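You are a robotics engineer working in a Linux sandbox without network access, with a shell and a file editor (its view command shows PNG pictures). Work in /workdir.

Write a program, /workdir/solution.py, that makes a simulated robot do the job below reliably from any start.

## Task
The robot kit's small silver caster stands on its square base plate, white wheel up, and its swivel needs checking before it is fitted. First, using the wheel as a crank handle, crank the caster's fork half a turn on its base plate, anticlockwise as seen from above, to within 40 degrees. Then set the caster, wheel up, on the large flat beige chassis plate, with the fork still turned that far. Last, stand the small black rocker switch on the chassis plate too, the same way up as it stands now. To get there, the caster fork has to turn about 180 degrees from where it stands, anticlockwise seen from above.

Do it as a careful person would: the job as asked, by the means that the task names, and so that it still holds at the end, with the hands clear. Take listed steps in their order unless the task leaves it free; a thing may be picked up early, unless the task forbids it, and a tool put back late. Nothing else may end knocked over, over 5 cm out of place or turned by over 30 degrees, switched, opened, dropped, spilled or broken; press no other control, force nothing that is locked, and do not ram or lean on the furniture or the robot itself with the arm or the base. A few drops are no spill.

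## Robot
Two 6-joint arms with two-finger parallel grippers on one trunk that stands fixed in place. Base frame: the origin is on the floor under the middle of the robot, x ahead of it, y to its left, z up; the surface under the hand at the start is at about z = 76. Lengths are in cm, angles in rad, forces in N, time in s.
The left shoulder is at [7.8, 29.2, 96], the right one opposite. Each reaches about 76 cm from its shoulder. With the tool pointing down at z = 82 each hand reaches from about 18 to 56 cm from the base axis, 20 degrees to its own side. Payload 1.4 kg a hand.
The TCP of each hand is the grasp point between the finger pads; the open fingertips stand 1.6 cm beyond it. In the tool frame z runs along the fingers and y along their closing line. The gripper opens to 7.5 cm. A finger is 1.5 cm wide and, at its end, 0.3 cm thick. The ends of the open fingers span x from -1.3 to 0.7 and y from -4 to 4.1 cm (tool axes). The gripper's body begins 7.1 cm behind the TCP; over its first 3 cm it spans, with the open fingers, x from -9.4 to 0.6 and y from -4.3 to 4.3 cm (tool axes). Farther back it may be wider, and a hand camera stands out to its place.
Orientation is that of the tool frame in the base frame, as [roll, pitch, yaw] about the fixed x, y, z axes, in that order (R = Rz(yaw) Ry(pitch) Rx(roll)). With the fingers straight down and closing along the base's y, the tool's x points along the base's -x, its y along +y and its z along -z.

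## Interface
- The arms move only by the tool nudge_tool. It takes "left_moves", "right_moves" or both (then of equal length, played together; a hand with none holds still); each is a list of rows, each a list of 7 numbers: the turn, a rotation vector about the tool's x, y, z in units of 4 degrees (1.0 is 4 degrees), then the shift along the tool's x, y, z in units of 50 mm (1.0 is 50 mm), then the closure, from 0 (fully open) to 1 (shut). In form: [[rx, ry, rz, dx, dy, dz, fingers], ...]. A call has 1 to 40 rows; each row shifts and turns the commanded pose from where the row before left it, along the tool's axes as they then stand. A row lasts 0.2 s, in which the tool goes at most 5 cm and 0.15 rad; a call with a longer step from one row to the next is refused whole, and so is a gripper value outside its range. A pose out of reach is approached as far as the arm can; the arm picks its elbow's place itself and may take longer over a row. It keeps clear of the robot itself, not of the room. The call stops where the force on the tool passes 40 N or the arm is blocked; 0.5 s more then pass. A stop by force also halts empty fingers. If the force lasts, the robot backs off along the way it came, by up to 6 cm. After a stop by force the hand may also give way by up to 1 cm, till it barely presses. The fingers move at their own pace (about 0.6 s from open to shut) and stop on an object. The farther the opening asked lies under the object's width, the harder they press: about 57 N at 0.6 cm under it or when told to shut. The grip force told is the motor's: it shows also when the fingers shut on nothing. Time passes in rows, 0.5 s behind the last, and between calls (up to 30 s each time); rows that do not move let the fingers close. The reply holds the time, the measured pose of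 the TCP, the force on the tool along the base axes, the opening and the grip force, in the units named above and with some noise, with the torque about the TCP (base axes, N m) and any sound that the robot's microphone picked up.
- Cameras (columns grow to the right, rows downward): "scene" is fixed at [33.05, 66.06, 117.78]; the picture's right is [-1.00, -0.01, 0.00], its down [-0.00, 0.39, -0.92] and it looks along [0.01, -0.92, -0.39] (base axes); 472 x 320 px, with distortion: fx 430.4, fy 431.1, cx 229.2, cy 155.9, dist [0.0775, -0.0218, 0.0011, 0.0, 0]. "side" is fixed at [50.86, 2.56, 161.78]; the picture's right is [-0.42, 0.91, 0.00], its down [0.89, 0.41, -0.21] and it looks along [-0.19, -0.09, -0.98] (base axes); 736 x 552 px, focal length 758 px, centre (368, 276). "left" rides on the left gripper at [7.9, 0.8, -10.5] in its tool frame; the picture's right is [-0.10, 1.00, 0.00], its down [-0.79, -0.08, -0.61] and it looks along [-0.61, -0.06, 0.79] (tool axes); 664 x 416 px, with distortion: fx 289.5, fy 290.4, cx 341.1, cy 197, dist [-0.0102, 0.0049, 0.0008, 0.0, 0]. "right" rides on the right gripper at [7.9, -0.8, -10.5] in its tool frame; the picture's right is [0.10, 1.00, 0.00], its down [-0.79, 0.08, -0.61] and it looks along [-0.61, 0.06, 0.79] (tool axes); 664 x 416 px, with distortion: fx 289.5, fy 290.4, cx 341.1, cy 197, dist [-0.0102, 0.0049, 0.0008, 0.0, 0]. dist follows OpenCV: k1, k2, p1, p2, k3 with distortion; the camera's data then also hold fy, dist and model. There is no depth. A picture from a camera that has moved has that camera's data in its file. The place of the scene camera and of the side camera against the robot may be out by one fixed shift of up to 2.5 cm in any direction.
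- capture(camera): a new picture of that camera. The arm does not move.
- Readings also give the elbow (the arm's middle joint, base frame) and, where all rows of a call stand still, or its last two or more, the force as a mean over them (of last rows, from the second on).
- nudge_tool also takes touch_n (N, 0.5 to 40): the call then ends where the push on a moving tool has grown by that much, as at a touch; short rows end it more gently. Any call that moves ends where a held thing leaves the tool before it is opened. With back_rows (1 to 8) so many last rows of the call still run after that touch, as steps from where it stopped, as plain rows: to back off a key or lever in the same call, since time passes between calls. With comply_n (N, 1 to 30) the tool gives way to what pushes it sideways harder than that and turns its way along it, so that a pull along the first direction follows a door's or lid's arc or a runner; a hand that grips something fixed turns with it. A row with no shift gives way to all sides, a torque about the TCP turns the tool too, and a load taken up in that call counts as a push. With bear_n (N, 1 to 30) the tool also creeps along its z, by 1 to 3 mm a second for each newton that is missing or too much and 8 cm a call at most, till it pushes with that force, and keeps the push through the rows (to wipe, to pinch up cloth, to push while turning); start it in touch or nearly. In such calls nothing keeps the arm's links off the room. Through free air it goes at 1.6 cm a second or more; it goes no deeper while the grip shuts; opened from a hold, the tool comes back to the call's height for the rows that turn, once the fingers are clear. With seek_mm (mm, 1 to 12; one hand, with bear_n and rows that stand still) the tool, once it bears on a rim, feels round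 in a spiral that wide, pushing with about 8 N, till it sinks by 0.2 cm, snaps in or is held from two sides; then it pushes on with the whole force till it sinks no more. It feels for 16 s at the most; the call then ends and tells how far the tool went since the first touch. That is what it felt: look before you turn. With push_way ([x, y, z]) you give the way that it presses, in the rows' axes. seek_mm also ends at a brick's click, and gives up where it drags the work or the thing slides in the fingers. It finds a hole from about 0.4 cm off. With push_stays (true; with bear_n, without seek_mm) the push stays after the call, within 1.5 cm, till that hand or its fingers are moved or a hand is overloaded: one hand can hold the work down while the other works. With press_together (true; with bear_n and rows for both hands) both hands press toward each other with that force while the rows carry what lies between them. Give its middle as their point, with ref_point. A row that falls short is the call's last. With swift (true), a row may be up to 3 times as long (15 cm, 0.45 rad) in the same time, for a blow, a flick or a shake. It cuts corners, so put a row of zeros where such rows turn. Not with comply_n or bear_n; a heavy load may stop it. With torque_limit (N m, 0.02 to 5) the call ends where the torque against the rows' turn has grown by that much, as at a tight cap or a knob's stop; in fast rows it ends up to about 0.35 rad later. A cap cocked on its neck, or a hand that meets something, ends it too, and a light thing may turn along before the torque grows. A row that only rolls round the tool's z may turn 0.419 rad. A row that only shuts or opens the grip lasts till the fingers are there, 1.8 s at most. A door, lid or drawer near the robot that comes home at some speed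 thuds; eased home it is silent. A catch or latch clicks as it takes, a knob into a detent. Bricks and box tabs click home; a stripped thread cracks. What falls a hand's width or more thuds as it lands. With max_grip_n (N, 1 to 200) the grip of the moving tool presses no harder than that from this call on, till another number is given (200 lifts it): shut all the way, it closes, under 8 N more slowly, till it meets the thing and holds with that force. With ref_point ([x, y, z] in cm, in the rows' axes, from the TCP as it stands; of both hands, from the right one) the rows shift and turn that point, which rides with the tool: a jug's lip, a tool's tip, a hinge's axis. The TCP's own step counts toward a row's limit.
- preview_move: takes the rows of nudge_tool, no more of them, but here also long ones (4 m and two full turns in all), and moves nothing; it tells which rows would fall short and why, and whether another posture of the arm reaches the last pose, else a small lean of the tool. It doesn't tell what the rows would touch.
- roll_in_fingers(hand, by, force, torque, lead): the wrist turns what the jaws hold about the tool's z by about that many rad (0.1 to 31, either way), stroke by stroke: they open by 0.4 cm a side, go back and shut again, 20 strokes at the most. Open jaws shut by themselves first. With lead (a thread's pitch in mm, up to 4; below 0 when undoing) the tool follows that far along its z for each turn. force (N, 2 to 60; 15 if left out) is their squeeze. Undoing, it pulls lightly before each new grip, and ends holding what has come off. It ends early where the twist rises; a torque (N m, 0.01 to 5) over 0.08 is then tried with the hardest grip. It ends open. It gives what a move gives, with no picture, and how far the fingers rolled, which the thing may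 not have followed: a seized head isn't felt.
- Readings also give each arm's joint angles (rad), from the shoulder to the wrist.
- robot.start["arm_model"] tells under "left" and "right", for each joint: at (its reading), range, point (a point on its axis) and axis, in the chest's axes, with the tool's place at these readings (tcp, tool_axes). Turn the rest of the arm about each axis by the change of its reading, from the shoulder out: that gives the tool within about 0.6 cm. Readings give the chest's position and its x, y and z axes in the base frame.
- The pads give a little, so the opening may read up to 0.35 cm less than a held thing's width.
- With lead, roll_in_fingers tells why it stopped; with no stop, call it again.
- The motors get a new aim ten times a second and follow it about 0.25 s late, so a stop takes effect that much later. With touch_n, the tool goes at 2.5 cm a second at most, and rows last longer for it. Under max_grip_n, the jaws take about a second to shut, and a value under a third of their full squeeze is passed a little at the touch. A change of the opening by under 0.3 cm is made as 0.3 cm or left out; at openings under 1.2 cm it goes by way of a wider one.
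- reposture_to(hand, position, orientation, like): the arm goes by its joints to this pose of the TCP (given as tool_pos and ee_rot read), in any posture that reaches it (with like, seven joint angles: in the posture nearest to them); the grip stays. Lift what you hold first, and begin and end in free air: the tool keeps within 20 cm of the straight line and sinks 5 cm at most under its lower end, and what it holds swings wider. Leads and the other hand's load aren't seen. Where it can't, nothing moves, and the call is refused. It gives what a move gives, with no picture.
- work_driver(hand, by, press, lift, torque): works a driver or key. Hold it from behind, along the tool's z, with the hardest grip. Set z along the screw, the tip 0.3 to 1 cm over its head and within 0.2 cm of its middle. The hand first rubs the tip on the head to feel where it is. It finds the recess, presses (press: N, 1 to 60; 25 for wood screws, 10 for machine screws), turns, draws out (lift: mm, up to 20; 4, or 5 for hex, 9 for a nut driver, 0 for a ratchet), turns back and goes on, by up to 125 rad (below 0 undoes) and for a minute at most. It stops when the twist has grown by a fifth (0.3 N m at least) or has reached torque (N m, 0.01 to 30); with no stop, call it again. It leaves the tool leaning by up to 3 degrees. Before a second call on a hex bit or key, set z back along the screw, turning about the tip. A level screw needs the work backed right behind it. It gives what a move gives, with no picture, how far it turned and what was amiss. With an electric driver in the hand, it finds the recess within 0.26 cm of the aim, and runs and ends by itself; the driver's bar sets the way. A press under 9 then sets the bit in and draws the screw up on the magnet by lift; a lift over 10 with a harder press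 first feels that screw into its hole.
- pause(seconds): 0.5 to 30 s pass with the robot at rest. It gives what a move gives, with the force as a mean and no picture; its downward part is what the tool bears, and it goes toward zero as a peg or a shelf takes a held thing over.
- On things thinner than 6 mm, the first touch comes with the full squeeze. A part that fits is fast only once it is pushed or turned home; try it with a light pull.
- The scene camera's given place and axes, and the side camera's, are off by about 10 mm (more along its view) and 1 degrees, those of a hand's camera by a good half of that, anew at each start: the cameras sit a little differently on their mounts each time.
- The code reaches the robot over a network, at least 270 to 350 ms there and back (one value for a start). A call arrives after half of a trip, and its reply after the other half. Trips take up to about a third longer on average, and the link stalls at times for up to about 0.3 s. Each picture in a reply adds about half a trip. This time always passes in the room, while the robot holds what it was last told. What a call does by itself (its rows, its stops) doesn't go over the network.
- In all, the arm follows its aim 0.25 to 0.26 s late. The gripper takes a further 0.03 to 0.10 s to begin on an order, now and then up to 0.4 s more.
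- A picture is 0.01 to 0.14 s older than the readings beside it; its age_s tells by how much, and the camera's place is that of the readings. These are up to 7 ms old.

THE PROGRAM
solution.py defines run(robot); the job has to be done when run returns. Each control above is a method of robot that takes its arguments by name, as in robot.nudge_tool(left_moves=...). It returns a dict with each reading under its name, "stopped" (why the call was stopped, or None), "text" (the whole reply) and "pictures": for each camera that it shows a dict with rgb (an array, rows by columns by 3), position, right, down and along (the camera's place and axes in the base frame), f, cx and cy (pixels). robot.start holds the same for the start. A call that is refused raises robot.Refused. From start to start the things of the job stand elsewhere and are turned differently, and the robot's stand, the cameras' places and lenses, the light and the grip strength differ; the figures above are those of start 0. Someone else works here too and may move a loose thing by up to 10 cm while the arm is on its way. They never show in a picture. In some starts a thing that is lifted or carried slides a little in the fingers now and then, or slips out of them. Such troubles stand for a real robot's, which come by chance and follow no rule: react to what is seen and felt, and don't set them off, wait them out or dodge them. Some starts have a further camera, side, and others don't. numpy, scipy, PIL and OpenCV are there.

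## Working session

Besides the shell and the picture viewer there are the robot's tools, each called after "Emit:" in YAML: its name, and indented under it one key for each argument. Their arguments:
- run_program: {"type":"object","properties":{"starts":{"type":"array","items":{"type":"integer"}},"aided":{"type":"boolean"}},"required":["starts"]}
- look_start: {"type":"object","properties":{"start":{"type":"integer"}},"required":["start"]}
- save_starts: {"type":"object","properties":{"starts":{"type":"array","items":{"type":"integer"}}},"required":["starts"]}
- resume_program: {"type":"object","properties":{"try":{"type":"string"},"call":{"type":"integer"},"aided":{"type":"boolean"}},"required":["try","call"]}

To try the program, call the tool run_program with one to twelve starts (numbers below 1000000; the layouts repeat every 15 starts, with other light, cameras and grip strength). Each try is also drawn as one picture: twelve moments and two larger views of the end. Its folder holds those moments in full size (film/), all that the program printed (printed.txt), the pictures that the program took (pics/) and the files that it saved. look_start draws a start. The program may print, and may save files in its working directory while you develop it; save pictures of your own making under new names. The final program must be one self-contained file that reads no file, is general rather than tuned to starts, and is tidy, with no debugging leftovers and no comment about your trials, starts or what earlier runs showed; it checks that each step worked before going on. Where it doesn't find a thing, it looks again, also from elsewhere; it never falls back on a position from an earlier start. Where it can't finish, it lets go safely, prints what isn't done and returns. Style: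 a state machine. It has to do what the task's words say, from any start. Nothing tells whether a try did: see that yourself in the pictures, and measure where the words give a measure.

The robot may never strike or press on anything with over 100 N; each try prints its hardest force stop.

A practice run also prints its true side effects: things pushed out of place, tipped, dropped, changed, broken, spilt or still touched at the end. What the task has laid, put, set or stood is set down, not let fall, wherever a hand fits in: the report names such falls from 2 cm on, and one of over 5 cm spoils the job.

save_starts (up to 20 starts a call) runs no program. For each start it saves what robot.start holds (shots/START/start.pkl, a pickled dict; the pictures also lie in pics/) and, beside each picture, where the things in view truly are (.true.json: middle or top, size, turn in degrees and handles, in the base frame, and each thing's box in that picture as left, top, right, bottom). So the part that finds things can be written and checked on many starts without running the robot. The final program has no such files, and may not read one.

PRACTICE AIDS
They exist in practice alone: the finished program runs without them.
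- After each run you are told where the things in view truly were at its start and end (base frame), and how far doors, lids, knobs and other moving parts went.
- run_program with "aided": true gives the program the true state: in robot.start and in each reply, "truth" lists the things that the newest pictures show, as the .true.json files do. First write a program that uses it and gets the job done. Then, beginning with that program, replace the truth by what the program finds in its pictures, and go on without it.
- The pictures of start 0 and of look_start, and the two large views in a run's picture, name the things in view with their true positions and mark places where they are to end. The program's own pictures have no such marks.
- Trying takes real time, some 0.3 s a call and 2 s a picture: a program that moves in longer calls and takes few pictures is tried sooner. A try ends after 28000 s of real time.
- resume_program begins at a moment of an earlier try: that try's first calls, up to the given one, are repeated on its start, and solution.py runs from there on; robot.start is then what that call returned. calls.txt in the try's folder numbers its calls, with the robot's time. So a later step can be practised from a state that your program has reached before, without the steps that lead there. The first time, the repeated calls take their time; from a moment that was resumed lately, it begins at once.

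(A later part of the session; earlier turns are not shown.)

```bash
cd /workdir && sed -n 1,460p src/e_job.py
```

```text
# ---------------------------------------------------------------- planning

class Grip(namedtuple("Grip", "shape turn width depth cost askew lean raises", defaults=(0.0, 0.0, 0.0, False))):
    """A way to hold a thing by its handle: the hand's yaw against the thing's bearing, the width
    between the pads, and how far beyond the TCP the handle lies. Fingers that come in askew swing
    the thing into line; a grip that raises turns a toppled thing up by a quarter turn on its way."""

    def pose(self, pos, bearing):
        reach, _, height = self.shape.handle
        spot = pos + np.stack([reach * np.cos(bearing), reach * np.sin(bearing), height + 0 * bearing], -1)
        return Pose(spot, wrap(bearing + self.turn + self.askew), self.lean).raised(self.depth * np.cos(self.lean))

    def thing_in(self, pose):
        """Where the thing is when the hand holds it so at this pose."""
        bearing = pose.yaw - self.turn - self.askew
        pos = pose.pos - self.pose(np.zeros(3), bearing).pos
        return Sighting(self.shape, np.append(pos[:2], SEEN_LEVEL), np.full(len(self.shape.periods), bearing))

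    @property
    def final(self):
        """The grip as it is when the thing is set down."""
        if self.raises:
            shape = SWITCH_ON_END if self.shape is SWITCH_UPSIDE_DOWN else SWITCH
            return Grip(shape, self.shape.turn, self.width, self.depth, lean=self.lean + 1.42)
        return self._replace(askew=0.0)


def leaning(grips, max_lean):
    """The grips at each lean up to so many degrees; the more they lean, the more they cost."""
    return [grip._replace(lean=np.radians(lean), cost=grip.cost + 8 * (lean / max_lean) ** 3)
            for grip in grips for lean in range(0, max_lean + 1, 5)]


def grounded(grip):
    """The grip so deep that the fingertips touch the ground."""
    return grip._replace(depth=1.6 - (grip.shape.handle[2] - 0.6 * abs(np.sin(grip.lean))) / np.cos(grip.lean))


ALONG, ACROSS = (0, np.pi), (-np.pi / 2, np.pi / 2)
TOPPLED_WIDTHS = {SWITCH_ON_END: 1.05, SWITCH_ON_SIDE: 1.5, SWITCH_UPSIDE_DOWN: 1.0}
# The crank grip pinches the wheel's tread. The wheel spins freely, so the caster is carried by the fork's cheeks.
TREAD_GRIPS = leaning([Grip(CASTER, turn, 2.4, 1.1) for turn in ACROSS], 20)
CARRY_GRIPS = {
    CASTER: leaning([Grip(CASTER, turn, 1.9, 0.8, 8 * abs(askew), askew)
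                     for turn in ALONG for askew in (0, -0.25, 0.25, -0.5, 0.5)], 50),
    SWITCH: leaning([Grip(SWITCH, turn, 1.05, 0.85) for turn in ALONG]
                    + [Grip(SWITCH, turn, 1.5, 0.85, 0.7) for turn in ACROSS], 40),
    **{shape: [grounded(grip) for grip in leaning([Grip(shape, turn, width, 0) for turn in ALONG], 40)]
       for shape, width in TOPPLED_WIDTHS.items()}}
RAISING_GRIPS = {shape: [grounded(Grip(shape, 0, width, 0, lean=-0.64, raises=True))]
                 for shape, width in TOPPLED_WIDTHS.items()}

# Places on the plate's centre line, with their costs; the switch's are clear of the holes.
PLATE_SPOTS = {CASTER: {-4.3: 0.1, -2.0: 0.0, 3.0: 2.5, 5.5: 2.7}, SWITCH: {5.8: 0.0, 2.6: 0.1, -5.2: 1.5}}
TURNS = np.radians(np.arange(-180, 180, 15))
HOVER, POISE = 4.8, 2.4          # heights over a grip from which the hand looks
CLEARANCE = 2.0                  # under a carried thing
APART = 6.5                      # room that the hand needs between the caster and the switch
RELAY_COST = 2.5
MAX_STROKE, TURN_TOLERANCE = np.radians(65), np.radians(12)
HAND_CORNERS = np.vstack([CAMERA_CORNER + box((0,), (-2, 2), (0,)), box((-9.4, -7, -4.5), (-4.3, 0, 4.3), (-7.1,)),
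                          box((-4.5,), (-3, 3), (-4.7,)), box((-2.5, 1), (-3, 3), (-2.5,)),
                          box((0,), (-2.2, 2.2), (1.6,))])

Stroke = namedtuple("Stroke", "cost arm grip angle")
Carry = namedtuple("Carry", "cost arm grip spot turn index")


def distance_to_line(point, start, ends):
    """From a point to the straight ways from one start to some ends, seen from above."""
    ways, offset = (ends - start)[..., :2], (point - start)[:2]
    share = np.clip(ways @ offset / (np.sum(ways ** 2, -1) + 1e-9), 0, 1)
    return np.linalg.norm(ways * share[..., None] - offset, axis=-1)


class Planner:
    """Chooses arms, grips and places for one thing, minding the other one and the grips that have
    failed. A cost is 0 for what is easy and infinite for what can't be done."""

    def __init__(self, arms, thing, other, failures):
        self.arms, self.thing, self.other, self.failures = arms, thing, other, failures

    def strain(self, arm, pose, slack=0.0):
        """The cost of coming down to a pose."""
        corners = pose.pos[..., None, :] + HAND_CORNERS @ np.swapaxes(pose.axes, -1, -2) - self.other.pos
        gaps = np.maximum(np.hypot(corners[..., 0], corners[..., 1]) - self.other.shape.radius,
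                          corners[..., 2] - self.other.shape.height)
        return (np.maximum(arm.strain(pose, slack), 0.5 * arm.strain(pose.raised(HOVER), slack + 0.5))
                + 8 * ramp(gaps.min(-1), 2.2, 0.2) ** 2)

    def options(self, grips):
        return [(arm, grip, grip.cost + 0.6 * self.failures[arm, grip.shape, grip.turn])
                for arm, grip in product(self.arms, grips)]

    def viewpoint(self, tried_yaws):
        """The arm and the pose for a steep, near look at the thing from a side not yet tried."""
        def cost(choice):
            arm, pose = choice
            ray = pose.pos + pose.axes @ arm.mount[0] - middle
            distance = np.linalg.norm(ray)
            return (arm.strain(pose, -0.3) + 0.1 * distance + 6 * ramp(ray[2] / distance, 0.9, 0.4) ** 2
                    + 0.02 * np.linalg.norm(arm.pos - pose.pos) + 0.1 * abs(pose.yaw - arm.pose.yaw)
                    + sum(2 * ramp(abs(pose.yaw - yaw), 1.0, 0.0) for yaw in tried_yaws))

        middle = np.append(self.thing.pos[:2], SEEN_LEVEL + 1)
        poses = [Pose(middle, yaw, lean).raised(distance * np.cos(lean))
                 for yaw in TURNS[4:-3] for lean in np.radians(np.arange(0, 55, 5)) for distance in (8, 12, 16, 20)]
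        return min(product(self.arms, poses), key=cost)

    def stroke(self, remaining):
        """The best next stroke of the crank; it is cut short where the arm's range ends."""
        shares = np.linspace(0, 1, 9)
        angles = shares * remaining / np.ceil(abs(remaining) / MAX_STROKE)
        strokes = []
        for arm, grip, cost in self.options(TREAD_GRIPS):
            poses = grip.pose(self.thing.pos, self.thing.angles[0] + angles)
            cost += 0.01 * np.linalg.norm(arm.pos - self.thing.pos) + 0.05 * abs(poses.yaw[0] - arm.pose.yaw)
            costs = cost + np.maximum.accumulate(self.strain(arm, poses)) + 8 * (1 - shares)
            strokes += [Stroke(costs[k], arm, grip, angles[k]) for k in range(2, len(shares))]
        return min(strokes, key=lambda stroke: stroke.cost)

    def pick_costs(self, grips, spots, goals=None, goal_costs=None):
        """For the thing at each spot and turned by each of TURNS, the cost of taking it by one of
        the grips and, if there are goals, of setting it down on one of them."""
        best = np.full((len(spots), len(TURNS)), np.inf)
        for arm, grip, cost in self.options(grips):
            if goals is not None:
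                cost += np.min(self.strain(arm, grip.final.pose(goals[:, None], TURNS)) + goal_costs[:, None])
            if np.isfinite(cost):
                picks = grip.pose(spots[:, None], self.thing.angles[0] + TURNS)
                best = np.minimum(best, cost + self.strain(arm, picks, -0.7))
        return best

    def carry(self, grips, spots, spot_costs):
        """The cheapest way to take the thing to one of the spots. spot_costs has a row for each
        spot, and one column or one for each of TURNS."""
        thing, best = self.thing, Carry(np.inf, *[None] * 5)
        passing = distance_to_line(self.other.pos, thing.pos, spots) < APART - 1.5
        spot_costs = spot_costs + (passing + 0.02 * np.linalg.norm(spots - thing.pos, axis=-1))[:, None]
        for arm, grip, cost in self.options(grips):
            pick = grip.pose(thing.pos, thing.angles[0])
            cost += self.strain(arm, pick)
            if cost + spot_costs.min(initial=np.inf) >= best.cost:
                continue
            turns = wrap(TURNS + grip.final.turn - grip.turn - grip.askew)
            drops = grip.final.pose(spots[:, None], thing.angles[0] + TURNS)._replace(yaw=pick.yaw + turns)
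            costs = cost + spot_costs + 0.2 * np.abs(turns) + self.strain(arm, drops)
            for share in (0.25, 0.5, 0.75):
                costs += 0.1 * arm.strain(pick.towards(drops, share).lifted(CLEARANCE), 0.5)
            index, turn = np.unravel_index(costs.argmin(), costs.shape)
            if costs[index, turn] < best.cost:
                best = Carry(costs[index, turn], arm, grip, spots[index], turns[turn], index)
        return best

    def way_round(self, arm, end):
        """The hand's way to a pose, bent round the other thing on the easier side."""
        poses = [arm.pose] + arm.path_to(end, 2.0)
        offsets = np.array([pose.pos - self.other.pos for pose in poses])[:, :2]
        radius = min(APART - 0.5, *np.linalg.norm(offsets[[0, -1]], axis=1))
        bearing = np.arctan2(*(offsets[-1] - offsets[0])[::-1])
        widths = np.sqrt(np.maximum(radius ** 2 - (offsets @ heading(bearing)) ** 2, 0))
        ways = []
        for aside in (heading(bearing + turn) for turn in ACROSS):
            pushes = (widths > 0) * np.maximum(widths - offsets @ aside, 0)
            way = [pose._replace(pos=pose.pos + np.append(push * aside, 0)) for pose, push in zip(poses, pushes)]
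            ways.append((0.1 * pushes.sum() + min(max(arm.strain(pose, 0.9) for pose in way), 3), way[1:-1]))
        return min(ways, key=lambda way: way[0])[1]


# ---------------------------------------------------------------- the job

class Swivel:
    """Counts how far the fork has turned on its base. The base looks the same after half a turn,
    so each sighting is read as the turn that takes the least unexpected movement of fork and base."""

    def __init__(self, first):
        self.first, self.zero = first, None
        self.turned, self.doubtful = 0.0, None
        self.expected, self.expected_bearing = 0.0, None

    def update(self, sighting):
        """Whether the sighting is believed; one that is far from the expected needs a second."""
        bearing, base_yaw = sighting.angles
        if self.zero is None:
            moved = np.linalg.norm(sighting.pos - self.first.pos) > 3.5
            drift = wrap(bearing - base_yaw - self.first.angles[0] + self.first.angles[1], np.pi / 2)
            self.zero, self.expected_bearing = bearing - base_yaw - moved * drift, bearing
        guess = self.expected + wrap(bearing - self.expected_bearing) / 2
        turned = guess + wrap(bearing - base_yaw - self.zero - guess, np.pi)
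        confirmed = self.doubtful is not None and abs(turned - self.doubtful) < 0.35
        if abs(turned - self.expected) < 0.9 or confirmed:
            self.turned, self.doubtful = turned, None
            self.expected, self.expected_bearing = turned, bearing
        else:
            self.doubtful = turned
        return self.doubtful is None

    @property
    def remaining(self):
        return np.pi - self.turned


class State(Enum):
    SURVEY = auto()
    INSPECT = auto()
    CRANK = auto()
    MAKE_ROOM = auto()
    CARRY_CASTER = auto()
    RAISE_SWITCH = auto()
    CARRY_SWITCH = auto()
    CHECK = auto()
    DONE = auto()
    FAILED = auto()


Hold = namedtuple("Hold", "arm grip home")   # home is the pose from which the thing was lifted, if it was
SHAPES = {"caster": [CASTER], "switch": [SWITCH, *TOPPLED_WIDTHS]}


class Job:
    MAX_STEPS, MAX_SETBACKS = 90, 20
    SURVEY_POINTS = ((33, 20), (43, 16), (42, 2), (33, 0))
    SURVEY_OFFSETS = ((0, 0, 0), (6, 1, -3), (-3, -6, 1), (1, 7, -1), (-6, 2, -2))

    def __init__(self, robot):
        self.arms = [Arm(robot, side) for side in ("left", "right")]
        self.arm, self.hold = None, None
        self.things, self.plate, self.room, self.swivel = {}, None, None, None
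        self.unsure, self.failures = [], Counter()
        self.surveys, self.handled, self.cranked, self.checked = 0, set(), False, False

    def run(self):
        steps = {State.SURVEY: self.survey,
                 State.INSPECT: self.inspect,
                 State.CRANK: self.crank,
                 State.MAKE_ROOM: self.make_room,
                 State.CARRY_CASTER: lambda: self.carry_to_plate("caster"),
                 State.RAISE_SWITCH: self.raise_switch,
                 State.CARRY_SWITCH: lambda: self.carry_to_plate("switch"),
                 State.CHECK: self.check}
        state, setbacks = State.SURVEY, 0
        for _ in range(self.MAX_STEPS):
            print(state.name)
            try:
                steps[state]()
                state = self.next_state()
            except Setback as setback:
                print(f"  setback: {setback}")
                setbacks += 1
                self.get_clear()
                state = State.SURVEY if setback.lost or state is State.SURVEY else self.next_state()
            if setbacks > self.MAX_SETBACKS:
                state = State.FAILED
            if state in (State.DONE, State.FAILED):
                break
        self.finish(state)

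    def next_state(self):
        if self.unsure:
            return State.INSPECT
        if not self.fork_turned():
            crowded = np.linalg.norm(self.things["caster"].pos - self.things["switch"].pos) < APART - 0.5
            in_reach = np.isfinite(self.planner("caster").stroke(self.swivel.remaining).cost)
            return State.CRANK if in_reach and not crowded else State.MAKE_ROOM
        if not self.on_plate("caster"):
            return State.CARRY_CASTER
        if self.things["switch"].shape is not SWITCH:
            return State.RAISE_SWITCH
        if not self.on_plate("switch"):
            return State.CARRY_SWITCH
        return State.DONE if self.checked else State.CHECK

    def fork_turned(self):
        """Once cranked to the half turn, the fork may be off by some more without a new stroke."""
        self.cranked = abs(self.swivel.remaining) < (2.2 if self.cranked else 1) * TURN_TOLERANCE
        return self.cranked

    def plate_margin(self, pos):
        """How far inside the plate's outline a place is; negative outside."""
        local = (pos[:2] - self.plate.xy) @ turn_z(self.plate.yaw)[:2, :2]
        return cv2.pointPolygonTest(PLATE_OUTLINE.astype(np.float32), tuple(local), True)

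    def on_plate(self, name):
        return self.plate_margin(self.things[name].pos) > self.things[name].shape.radius - 0.2

    def plate_spot(self, along):
        return np.append(self.plate.xy + along * heading(self.plate.yaw), SEEN_LEVEL + PLATE_Z - BENCH_Z)

    def planner(self, name):
        other, = (thing for key, thing in self.things.items() if key != name)
        return Planner(self.arms, self.things[name], other, self.failures)

    def use(self, arm):
        """Take the other arm out of the way."""
        self.arm = arm
        for other in self.arms:
            if other is not arm:
                other.park()

    # -- looking

    def survey(self):
        """Picture the bench with both hands, from other places each time, and find everything."""
        offset = np.array(self.SURVEY_OFFSETS[self.surveys % len(self.SURVEY_OFFSETS)])
        self.surveys += 1
        views = []
        for arm in self.arms:
            self.use(arm)
            arm.open(4.5 if arm.mount is None else 0.5)
            shots = []
            for point in self.SURVEY_POINTS:
                arm.travel(Pose((np.append(point, 93.0) + offset) * (1, arm.sign, 1), 0.0, 0.2))
                shots.append(arm.capture())
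            if arm.mount is None:
                arm.calibrate(shots)
            views += map(arm.view, shots)
        self.plate = find_plate(views)
        if self.plate is None:
            raise Setback("the chassis plate is not in sight", lost=True)
        allowed = np.min([np.linalg.norm(MAP_XY - arm.base[:2], axis=-1) for arm in self.arms], axis=0) < 69
        for name, shapes in SHAPES.items():
            sighting = find_thing(views, shapes if name in self.handled else shapes[:1], allowed, tries=14)
            if sighting is None or sighting.score < SURE:
                raise Setback(f"the {name} is not in sight", lost=True)
            self.things[name] = sighting
            allowed &= np.linalg.norm(MAP_XY - sighting.pos[:2], axis=-1) > sighting.shape.radius
        self.swivel = self.swivel or Swivel(self.things["caster"])
        self.unsure = sorted(self.handled | {"caster"})
        self.map_room(views)

    def map_room(self, views):
        """Map how far each place is from the bench's edge and from all but the two loose parts."""
        colours, seen = top_view(views, BENCH_Z)
        bare = (cv2.GaussianBlur(colours[..., WOOD], (0, 0), 0.5 / MAP_STEP) > 0.55) & (seen > 0.2)
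        for shape, pos, *_ in self.things.values():
            smear = shape.height / 2
            bare |= np.linalg.norm(MAP_XY - pos[:2] - (smear, 0), axis=-1) < shape.radius + smear + 0.5
        self.room = MAP_STEP * cv2.distanceTransform(np.pad(bare, 1).astype(np.uint8), cv2.DIST_L2, 5)[1:-1, 1:-1]

    def look(self, views, shapes):
        """Find a thing again from nearby; gives how far it is from where it was."""
        name = shapes[0].name
        before = self.things[name]
        sighting = fit_thing(views, shapes, before.pos)
        if sighting.score < SURE:
            around = np.linalg.norm(MAP_XY - before.pos[:2], axis=-1) < 13
            found = find_thing(views[:1], shapes, around, tries=4) or sighting
            sighting = max(sighting, found, key=lambda candidate: candidate.score)
        shift = np.linalg.norm(sighting.pos - before.pos)
        if sighting.score < (FAINT if shift < 2 else SURE - 0.1):
            raise Setback(f"the {name} is not where it was", lost=True)
        self.things[name] = sighting._replace(
            angles=before.angles + wrap(sighting.angles - before.angles, sighting.shape.periods))
        return shift

    def inspect(self):
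        """Look at a thing, from one side after another, until it is plain how it stands."""
        name, views, yaws = self.unsure[0], [], []
        for _ in range(5):
            arm, pos = self.arm, self.things[name].pos
            ahead = arm.axes.T @ (pos - arm.pos)
            if views or self.checked or np.linalg.norm(ahead - (0, 0, 7.5)) > 3.5 or arm.pose.lean > 0.5:
                arm, pose = self.planner(name).viewpoint(yaws)
                self.use(arm)
                arm.travel(pose)
            if arm.gap < 3:
                arm.open(4.5)
            views, yaws = [arm.view()] + views[:name == "switch"], yaws + [arm.pose.yaw]
            self.look(views, SHAPES[name])
            if self.is_plain(self.things[name], views):
                break
        else:
            raise Setback(f"it is not plain how the {name} stands", lost=True)
        self.unsure.remove(name)
        if self.plate_margin(self.things[name].pos) > -2:
            self.plate = find_plate(views[:1], self.plate) or self.plate

    def is_plain(self, sighting, views):
        """Whether a sighting settles the fork's turn, or whether the switch stands or how it lies."""
        if sighting.shape is not CASTER:
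            return sighting.score > SURE and sighting.margin > (0.05 if len(views) > 1 else 0.15)
        ray = views[0].origin - sighting.pos
        return sighting.score > SURE - 0.1 and ray[2] > 0.53 * np.linalg.norm(ray) and self.swivel.update(sighting)

    def check(self):
        """Have both things on the plate looked at once more."""
        self.unsure, self.checked = ["switch", "caster"], True

    # -- handling

    def grasp(self, arm, grip):
        """Come down on a thing, looking and correcting on the way, and close the fingers on it."""
        name = grip.shape.name

        def target():
            pose = grip.pose(self.things[name].pos, self.things[name].angles[0])
            if not np.isfinite(self.planner(name).strain(arm, pose, slack=0.7)):
                raise Setback(f"the {name} needs another grip")
            return pose

        self.use(arm)
        self.checked, self.unsure = False, [name]
        self.failures[arm, grip.shape, grip.turn] += 1
        arm.open(grip.width + 2.2)
        if np.linalg.norm(arm.pos - target().raised(HOVER).pos) > 3 or abs(arm.pose.yaw - target().yaw) > 0.4:
            arm.travel(target().raised(HOVER))
        for rise, tolerance, leeway in ((HOVER, 0.7, 1.5), (POISE, 0.25, 0.5)):
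            for _ in range(3):
                arm.steer(target().raised(rise), tolerance, stride=2.0)
                shift = self.look([arm.view()], [grip.shape])
                if shift > (3.5 if rise == HOVER else 1.8) or abs(arm.pose.yaw - target().yaw) > 0.6:
                    raise Setback(f"the {name} has been moved")
                if shift < leeway and abs(arm.pose.yaw - target().yaw) < 0.2:
                    break
        if grip.shape in TOPPLED_WIDTHS:
            arm.steer(target().lifted(1.0), 0.17, stride=1.0)
            arm.lower(target().pos[2])
        else:
            arm.steer(target(), 0.17, stride=1.0)
        self.hold = Hold(arm, grip, None)
        self.handled.add(name)
        arm.grip(grip.width)

    def let_go(self):
        arm, grip, _ = self.hold
        self.things[grip.shape.name] = grip.final.thing_in(arm.pose._replace(pos=arm.pos))
        if grip.shape is CASTER:
            self.swivel.expected_bearing = self.things["caster"].angles[0]
        arm.open(min(arm.gap + 2.6, FULL_GAP))
        self.hold = None
        arm.steer(arm.pose.raised(POISE), 0.8, stride=1.2)
        arm.steer(arm.pose.raised(HOVER - POISE), 1.0, stride=3.0)

    def crank(self):
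        """One stroke of the crank. Bearing on the wheel keeps the base from turning along."""
        _, arm, grip, angle = self.planner("caster").stroke(self.swivel.remaining)
        print(f"  the fork has turned {np.degrees(self.swivel.turned):.0f} degrees")
        self.grasp(arm, grip)
        unpressed_z = arm.aim_pos[2]
        arm.press()
        self.swivel.expected += 0.7 * angle
        pivot = self.things["caster"].pos
        arm.follow([arm.pose.turned(share * angle, pivot) for share in np.linspace(0, 1, 15)[1:]], rest=2)
        arm.stay(lead=(0, 0, unpressed_z - arm.pos[2]))
        # One finger stands between the fork's cheeks; opened wide down there, it would drag them round.
        arm.open(grip.width + 0.6)
        arm.steer(arm.pose.raised(1.0), 0.4, stride=1.2)
        self.let_go()
        self.failures.clear()

    def bench_spots(self, name):
        """Bare places on the bench with room for a thing and the hand, and their costs."""
        radius = self.things[name].shape.radius
        xy, room = MAP_XY[::8, ::8].reshape(-1, 2), self.room[::8, ::8].ravel()
        apart = np.linalg.norm(xy - self.planner(name).other.pos[:2], axis=-1)
        reach = np.min([np.linalg.norm(xy - arm.base[:2], axis=-1) for arm in self.arms], axis=0)
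        fit = (room > radius + 1.8) & (apart > APART + 1.5) & (reach < 56) & (np.abs(xy[:, 1]) < 28)
        costs = ramp(room, radius + 3.3, radius + 1.8) + 0.03 * np.linalg.norm(xy - self.plate.xy, axis=-1)
        return np.insert(xy[fit], 2, SEEN_LEVEL, axis=1), costs[fit, None]
```

```bash
cd /workdir && sed -n 460,600p src/e_job.py; cat src/d_arm.py
```

```text
        return np.insert(xy[fit], 2, SEEN_LEVEL, axis=1), costs[fit, None]

    def make_room(self):
        """Set the caster where the hand has the reach and the room to crank it all the way round."""
        planner, (spots, costs) = self.planner("caster"), self.bench_spots("caster")
        costs = costs + planner.pick_costs(TREAD_GRIPS, spots).max(axis=1, keepdims=True)
        self.carry(planner.carry(CARRY_GRIPS[CASTER], spots, costs))

    def raise_switch(self):
        """Stand the toppled switch up on the bench, or first lay it so that a hand can do that."""
        planner, (spots, costs) = self.planner("switch"), self.bench_spots("switch")
        shape = planner.thing.shape
        onward = planner.pick_costs(RAISING_GRIPS[shape], spots)
        plans = (planner.carry(RAISING_GRIPS[shape], spots, costs),
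                 planner.carry(CARRY_GRIPS[shape], spots, RELAY_COST + costs + onward))
        self.carry(min(plans, key=lambda plan: plan.cost))

    def carry_to_plate(self, name):
        """Carry a thing to the plate, or to a place from where the other hand can take it there."""
        planner, (spots, costs) = self.planner(name), self.bench_spots(name)
        grips = CARRY_GRIPS[planner.thing.shape]
        alongs, goal_costs = map(np.array, zip(*PLATE_SPOTS[planner.thing.shape].items()))
        goals = np.array([self.plate_spot(along) for along in alongs])
        goal_costs[np.linalg.norm(goals - planner.other.pos, axis=-1) < APART - 0.5] = np.inf
        direct = planner.carry(grips, goals, goal_costs[:, None])
        if direct.cost > RELAY_COST:
            relay = planner.carry(grips, spots, RELAY_COST + costs + planner.pick_costs(grips, spots, goals, goal_costs))
            if relay.cost <= direct.cost:
                self.carry(relay)
                return
        self.carry(direct, alongs[direct.index])

    def carry(self, plan, along=None):
        """Take a thing to a spot. If that lies along the plate, it follows the plate as seen on arrival."""
        cost, arm, grip, spot, turn, _ = plan
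        if not np.isfinite(cost):
            raise Setback("no hand can take the thing further", lost=True)
        self.grasp(arm, grip)
        self.hold, arm.loaded = self.hold._replace(home=arm.pose), True
        yaw = arm.pose.yaw + turn
        arm.steer(arm.pose.lifted(CLEARANCE), 0.6, stride=1.0)
        for _ in range(3):
            drop = grip.final.pose(spot, yaw - grip.final.turn)._replace(yaw=yaw)
            if not np.isfinite(arm.strain(drop, slack=0.9)):
                raise Setback(f"the place for the {grip.shape.name} is out of reach", lost=True)
            self.convey(drop)
            if along is None:
                break
            plate = find_plate([arm.view()], self.plate)
            if plate is None or (self.on_plate("caster") and np.linalg.norm(plate.xy - self.plate.xy) > 3):
                raise Setback("the plate is not where it was", lost=True)
            self.plate, before = plate, spot
            spot = self.plate_spot(along)
            if np.linalg.norm(spot - before) < 0.5:
                break
        arm.lower(drop.pos[2])
        self.let_go()
        self.failures.clear()

    def convey(self, pose):
        """Bring what is held to just over a pose. It stays low, so that it can't fall far."""
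        arm, grip, _ = self.hold
        for stop in self.planner(grip.shape.name).way_round(arm, pose.lifted(CLEARANCE)):
            arm.steer(stop, 1.5, stride=3.0)
        arm.steer(pose.lifted(CLEARANCE), 0.35, stride=2.0)

    # -- troubles and the end

    def get_clear(self):
        """Put back whatever is held, or failing that set it down where it is; then let go and rise."""
        for attempt in range(5):
            try:
                if self.hold is not None:
                    arm, _, home = self.hold
                    arm.follow([], rest=4)
                    if arm.loaded and home is not None and attempt < 4:
                        if attempt < 2:
                            arm.steer(arm.pose.lifted(home.pos[2] + CLEARANCE - arm.pose.pos[2]), 0.6, stride=1.0)
                            self.convey(home)
                        arm.lower(home.pos[2])
                    self.let_go()
                for arm in self.arms:
                    if arm.pos[2] < BENCH_Z + 6:
                        arm.stay()
                        arm.follow([arm.pose.raised(BENCH_Z + 8 - arm.pos[2])], speed=1.0)
                return
            except Setback as setback:
                print(f"  while getting clear: {setback}")

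    def finish(self, state):
        for arm in self.arms:
            try:
                arm.park()
            except Setback as setback:
                print(f"  while parking: {setback}")
        if state is State.DONE:
            print(f"Done: the fork is turned by {np.degrees(self.swivel.turned):.0f} degrees; both parts stand on the plate.")
            return
        placed = {name for name, thing in self.things.items()
                  if self.plate and self.on_plate(name) and thing.shape is SHAPES[name][0] and name not in self.unsure}
        steps = {"cranking the fork half a turn": self.swivel and self.fork_turned(),
                 "setting the caster on the plate": "caster" in placed,
                 "standing the switch on the plate": "switch" in placed}
        print("Not done:", ", ".join(step for step, done in steps.items() if not done) or "the last check")


def run(robot):
    Job(robot).run()

# ---------------------------------------------------------------- arms

CAMERA_CORNER = np.array([9.7, 0, -9.1])   # in the tool frame


class Setback(Exception):
    """A step did not work out. With lost, the bench has to be surveyed before going on."""

    def __init__(self, reason, lost=False):
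        super().__init__(reason)
        self.lost = lost


class Pose(namedtuple("Pose", "pos yaw lean")):
    """A hand pose with a level closing line. At yaw 0 the fingers close along y and lean towards +x.
    The fields may be arrays that broadcast together."""

    @property
    def axes(self):
        yaw, lean = np.broadcast_arrays(self.yaw, self.lean)
        cy, sy, cl, sl = np.cos(yaw), np.sin(yaw), np.cos(lean), np.sin(lean)
        return np.moveaxis(np.array([[-cl * cy, -sy, sl * cy], [-cl * sy, cy, sl * sy], [-sl, 0 * cl, -cl]]),
                           (0, 1), (-2, -1))

    def raised(self, rise):
        """Drawn back along the fingers until it is that much higher."""
        return self._replace(pos=self.pos - self.axes[..., 2] * rise / np.cos(self.lean))

    def lifted(self, rise):
        return self._replace(pos=self.pos + (0, 0, rise))

    def towards(self, other, share):
        return Pose(*(a + share * (b - a) for a, b in zip(self, other)))

    def turned(self, angle, pivot):
        return Pose(pivot + turn_z(angle) @ (self.pos - pivot), self.yaw + angle, self.lean)


class Arm:
    """One arm with its gripper and camera. The joints are soft, so the pose asked of the robot
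    (the aim) leads the wanted pose by whatever the readings show to be needed."""
    UPPER_ARM, FOREARM = 26.4, 25.2
    MAX_STRETCH, MAX_BEND, MAX_ROLL = 49.7, 1.72, 1.85
    STAND_X, STAND_Z = 21.0, 86.0   # the robot's own stand, with a margin
    TRAVEL_Z = 88.0

    def __init__(self, robot, side):
        self.robot, self.side, self.reading = robot, side, robot.start
        self.sign = 1 if side == "left" else -1
        self.base = np.array([6.0, 30.0 * self.sign, 96.0])
        self.skew, self.mount = np.eye(3), None
        self.closure, self.loaded = max(1 - self.gap / FULL_GAP, 0.0), False
        self._aim_at_reading()

    @property
    def pos(self):
        return np.array(self.reading[self.side + "_tool_pos"], float)

    @property
    def axes(self):
        return self.skew @ Rotation.from_euler("xyz", self.reading[self.side + "_ee_rot"]).as_matrix()

    @property
    def gap(self):
        return self.reading[self.side + "_finger_gap"]

    @property
    def upward_force(self):
        return self.reading.get(self.side + "_mean force", self.reading[self.side + "_wrist_force"])[2]

    def posture(self, pose):
        """For a pose: the distance from shoulder to wrist, the wrist's roll, and the way outward.
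        A wrist that is bent down to its limit counts as a stretch to the limit."""
        x, y, z = np.moveaxis(self.skew.T @ pose.axes, -1, 0)
        hand = pose.pos - 4.4 * x - 16.6 * z - self.base
        radius = np.linalg.norm(hand[..., :2], axis=-1)
        out = hand * (1, 1, 0) / radius[..., None]
        across = np.cross((0, 0, 1), out)
        outward_lean = np.arctan2(np.sum(out * z, -1), -z[..., 2])
        ahead, up = radius - 2 - 7.4 * np.sin(outward_lean), hand[..., 2] + 7.4 * np.cos(outward_lean)
        stretch = np.hypot(ahead, up)
        cosine = (self.FOREARM ** 2 + stretch ** 2 - self.UPPER_ARM ** 2) / (2 * self.FOREARM * stretch)
        bend = np.arctan2(up, ahead) + np.arcsin(np.minimum(cosine, 1)) - outward_lean
        roll = np.arctan2(np.sum(across * x, -1), np.sum(across * y, -1))
        return np.maximum(stretch, self.MAX_STRETCH + 30 * (bend - self.MAX_BEND)), np.abs(roll), out

    def strain(self, pose, slack=0.0):
        """How hard a pose is for the arm: 0 when easy, infinite when out of reach."""
        stretch, roll, _ = self.posture(pose)
        camera = pose.pos + pose.axes @ CAMERA_CORNER
        clear = (camera[..., 0] > self.STAND_X - slack) | (camera[..., 2] > self.STAND_Z)
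        possible = clear & (stretch < self.MAX_STRETCH + slack) & (roll < self.MAX_ROLL + 0.2 * slack)
        cost = ramp(stretch, 43, self.MAX_STRETCH) ** 2 + 0.5 * ramp(roll, 1.4, self.MAX_ROLL)
        return np.where(possible, cost, np.inf)

    def drawn_in(self, pose, slack=0.0):
        """The pose, brought nearer if the arm would be too straight there: it then loses its way."""
        stretch, _, out = self.posture(pose)
        return pose._replace(pos=pose.pos - 1.1 * out * max(stretch - self.MAX_STRETCH - slack, 0))

    # -- pictures

    def capture(self):
        """A picture with the readings that belong to it."""
        picture = self.robot.capture(camera=self.side)["pictures"][self.side]
        return picture, self.pos, self.skew.T @ self.axes, self.gap

    def view(self, shot=None):
        picture, tcp, read_axes, gap = shot or self.capture()
        return View(picture, tcp, self.skew @ read_axes, gap, self.mount or given_mount(picture, tcp, read_axes))

    def calibrate(self, shots):
        """Learn the camera's true place on the hand and the hand's true tilt from a survey."""
        shift = mount_shift([self.view(shot) for shot in shots])
        if shift is None:
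            raise Setback(f"the {self.side} fingertips are not clear in the pictures", lost=True)
        place, camera_axes = given_mount(*shots[0][:3])
        self.mount = (place + shift, camera_axes)
        skew = hand_skew([self.view(shot) for shot in shots])
        if skew is not None:
            self.skew = skew

    # -- moves

    def _aim_at_reading(self):
        axes = self.axes
        yaw = np.arctan2(-axes[0, 1], axes[1, 1])
        self.pose = Pose(self.pos, yaw, np.arctan2(axes[:2, 2] @ heading(yaw), -axes[2, 2]))
        self.aim_pos, self.aim_axes, self.lead = self.pos, self.skew.T @ axes, np.zeros(3)

    def follow(self, poses, speed=3.0, rest=0, **options):
        """Pass through the poses at so many cm a row, then stand still for some rows."""
        rows = []
        for self.pose in poses:
            shift = self.drawn_in(self.pose._replace(pos=self.pose.pos + self.lead), 1.1).pos - self.aim_pos
            turn = Rotation.from_matrix(self.aim_axes.T @ self.skew.T @ self.pose.axes).as_rotvec()
            count = int(max(np.linalg.norm(shift) / speed, np.linalg.norm(turn) / 0.11)) + 1
            for _ in range(count):
                rows.append([*np.degrees(turn / count) / 4, *self.aim_axes.T @ shift / count / 5, self.closure])
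                self.aim_axes = self.aim_axes @ Rotation.from_rotvec(turn / count).as_matrix()
            self.aim_pos = self.aim_pos + shift
        rows = np.array(rows + [[0] * 6 + [self.closure]] * rest, float).tolist()
        for first in range(0, len(rows), 40):
            self._play(rows[first:first + 40], options)

    def _play(self, rows, options):
        try:
            self.reading = self.robot.nudge_tool(**{self.side + "_moves": rows}, **options)
            trouble = self.reading["stopped"]
            if not trouble and "out of reach" in self.reading["text"]:
                trouble = "is at the end of its reach"
                self._restart()
        except self.robot.Refused as refusal:
            trouble = f"refused a move: {refusal}"
        if self.loaded and self.gap < (1 - self.closure) * FULL_GAP + 0.1:
            self.loaded, trouble = False, "has lost what it held"
        if trouble:
            self._aim_at_reading()
            raise Setback(f"the {self.side} arm {trouble}")

    def _restart(self):
        """After a move that fell short the robot's aim is unknown, so give it a new one outright."""
        self._aim_at_reading()
        pose = self.drawn_in(self.pose, -1.0)
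        orientation = Rotation.from_matrix(self.skew.T @ pose.axes).as_euler("xyz")
        self.reading = self.robot.reposture_to(hand=self.side, position=pose.pos.tolist(), orientation=orientation.tolist())

    def path_to(self, pose, stride):
        turn = np.hypot(pose.yaw - self.pose.yaw, pose.lean - self.pose.lean)
        count = int((np.linalg.norm(pose.pos - self.pose.pos) + 6 * turn) / stride) + 1
        return [self.pose.towards(pose, step / count) for step in range(1, count + 1)]

    def travel(self, pose):
        """Go to a pose by way of free air, without minding the last centimetre."""
        self.lead = np.zeros(3)
        up, over = (p.raised(max(self.TRAVEL_Z - p.pos[2], 0)) for p in (self.pose, pose))
        way = [self.drawn_in(up.towards(over, share), -1.0) for share in np.linspace(0, 1, 9)]
        self.follow(way + [pose])

    def _correct(self, correction):
        self.lead = np.clip(self.lead + correction, -3.0, 3.0)

    def steer(self, pose, tolerance, stride=1.5):
        """Go to a pose in short legs, making up for the arm's lag after each."""
        for leg in self.path_to(pose, stride):
            self._correct(0.7 * (self.pose.pos - self.pos))
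            self.follow([leg], speed=1.0, rest=1)
        for attempt in range(12):
            error = pose.pos - self.pos
            distance = np.linalg.norm(error)
            if distance < tolerance + 0.02 * attempt:
                return
            self._correct(error * max(0.5, 0.14 / distance))
            self.follow([pose], speed=1.0, rest=1)
        if np.linalg.norm(pose.pos - self.pos) > tolerance + 0.4:
            raise Setback(f"the {self.side} hand does not get to its place")

    def open(self, gap):
        self.closure, self.loaded = 1 - gap / FULL_GAP, False
        self.follow([], rest=1)

    def grip(self, width):
        """Close on a thing, only to just under its width, so that fingers that slip can't fling it."""
        self.closure = 1 - (width - 0.5) / FULL_GAP
        self.follow([], rest=1, max_grip_n=20)
        self.follow([], rest=2)
        if abs(self.gap - width) > 0.3:
            raise Setback(f"the {self.side} fingers closed to {self.gap:.2f} cm instead of {width} cm")

    def lower(self, expected_z):
        """Sink until the hand or its load rests: it stops, and the force grows beyond the friction
        felt while it sank freely. Then take back most of the push, but stay in touch."""
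        heights, friction, lag = [self.pos[2]], self.upward_force + 4, 0.5
        while heights[-1] > expected_z - 2.0 and len(heights) < 30:
            near = heights[-1] < expected_z + 1.7
            step = 0.35 if near else 0.6
            if not near:
                self._correct(0.5 * (self.pose.pos - self.pos) * (1, 1, 0))
            self.follow([self.pose.lifted(-step)], speed=0.4, rest=3)
            heights.append(self.pos[2])
            if len(heights) > 2 and heights[-3] - heights[-1] > 1.5 * step:
                friction, lag = self.upward_force, self.pos[2] - self.aim_pos[2]
            elif len(heights) > 3 and heights[-4] - heights[-1] < 0.45 and self.upward_force > friction + 2.3:
                if heights[-1] > expected_z + 1.5:
                    raise Setback(f"the {self.side} hand rests too high")
                push = max(self.pos[2] - self.aim_pos[2] - lag, 0)
                self.stay(lead=self.aim_pos + (0, 0, 0.65 * push) - self.pos)
                return
        raise Setback(f"the {self.side} hand feels nothing under it")

    def press(self):
        """Bear lightly on what the hand holds."""
        before = self.upward_force
        for depth in (1.2, 0.4, 0.4, 0.4, 0.4):
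            self.follow([self.pose.lifted(-depth)], speed=0.4, rest=3)
            if self.upward_force > max(before, 0) + 4.5:
                break

    def stay(self, lead=(0, 0, 0)):
        """Want the hand where it is, and push no farther than by the lead."""
        self.pose, self.lead = self.pose._replace(pos=self.pos), np.array(lead, float)
        self.follow([self.pose], speed=0.5)

    def park(self):
        parked = Pose(np.array([32.0, 40.0 * self.sign, 96.0]), 0.0, 0.0)
        if np.linalg.norm(self.pos - parked.pos) > 4:
            self.travel(parked)
```

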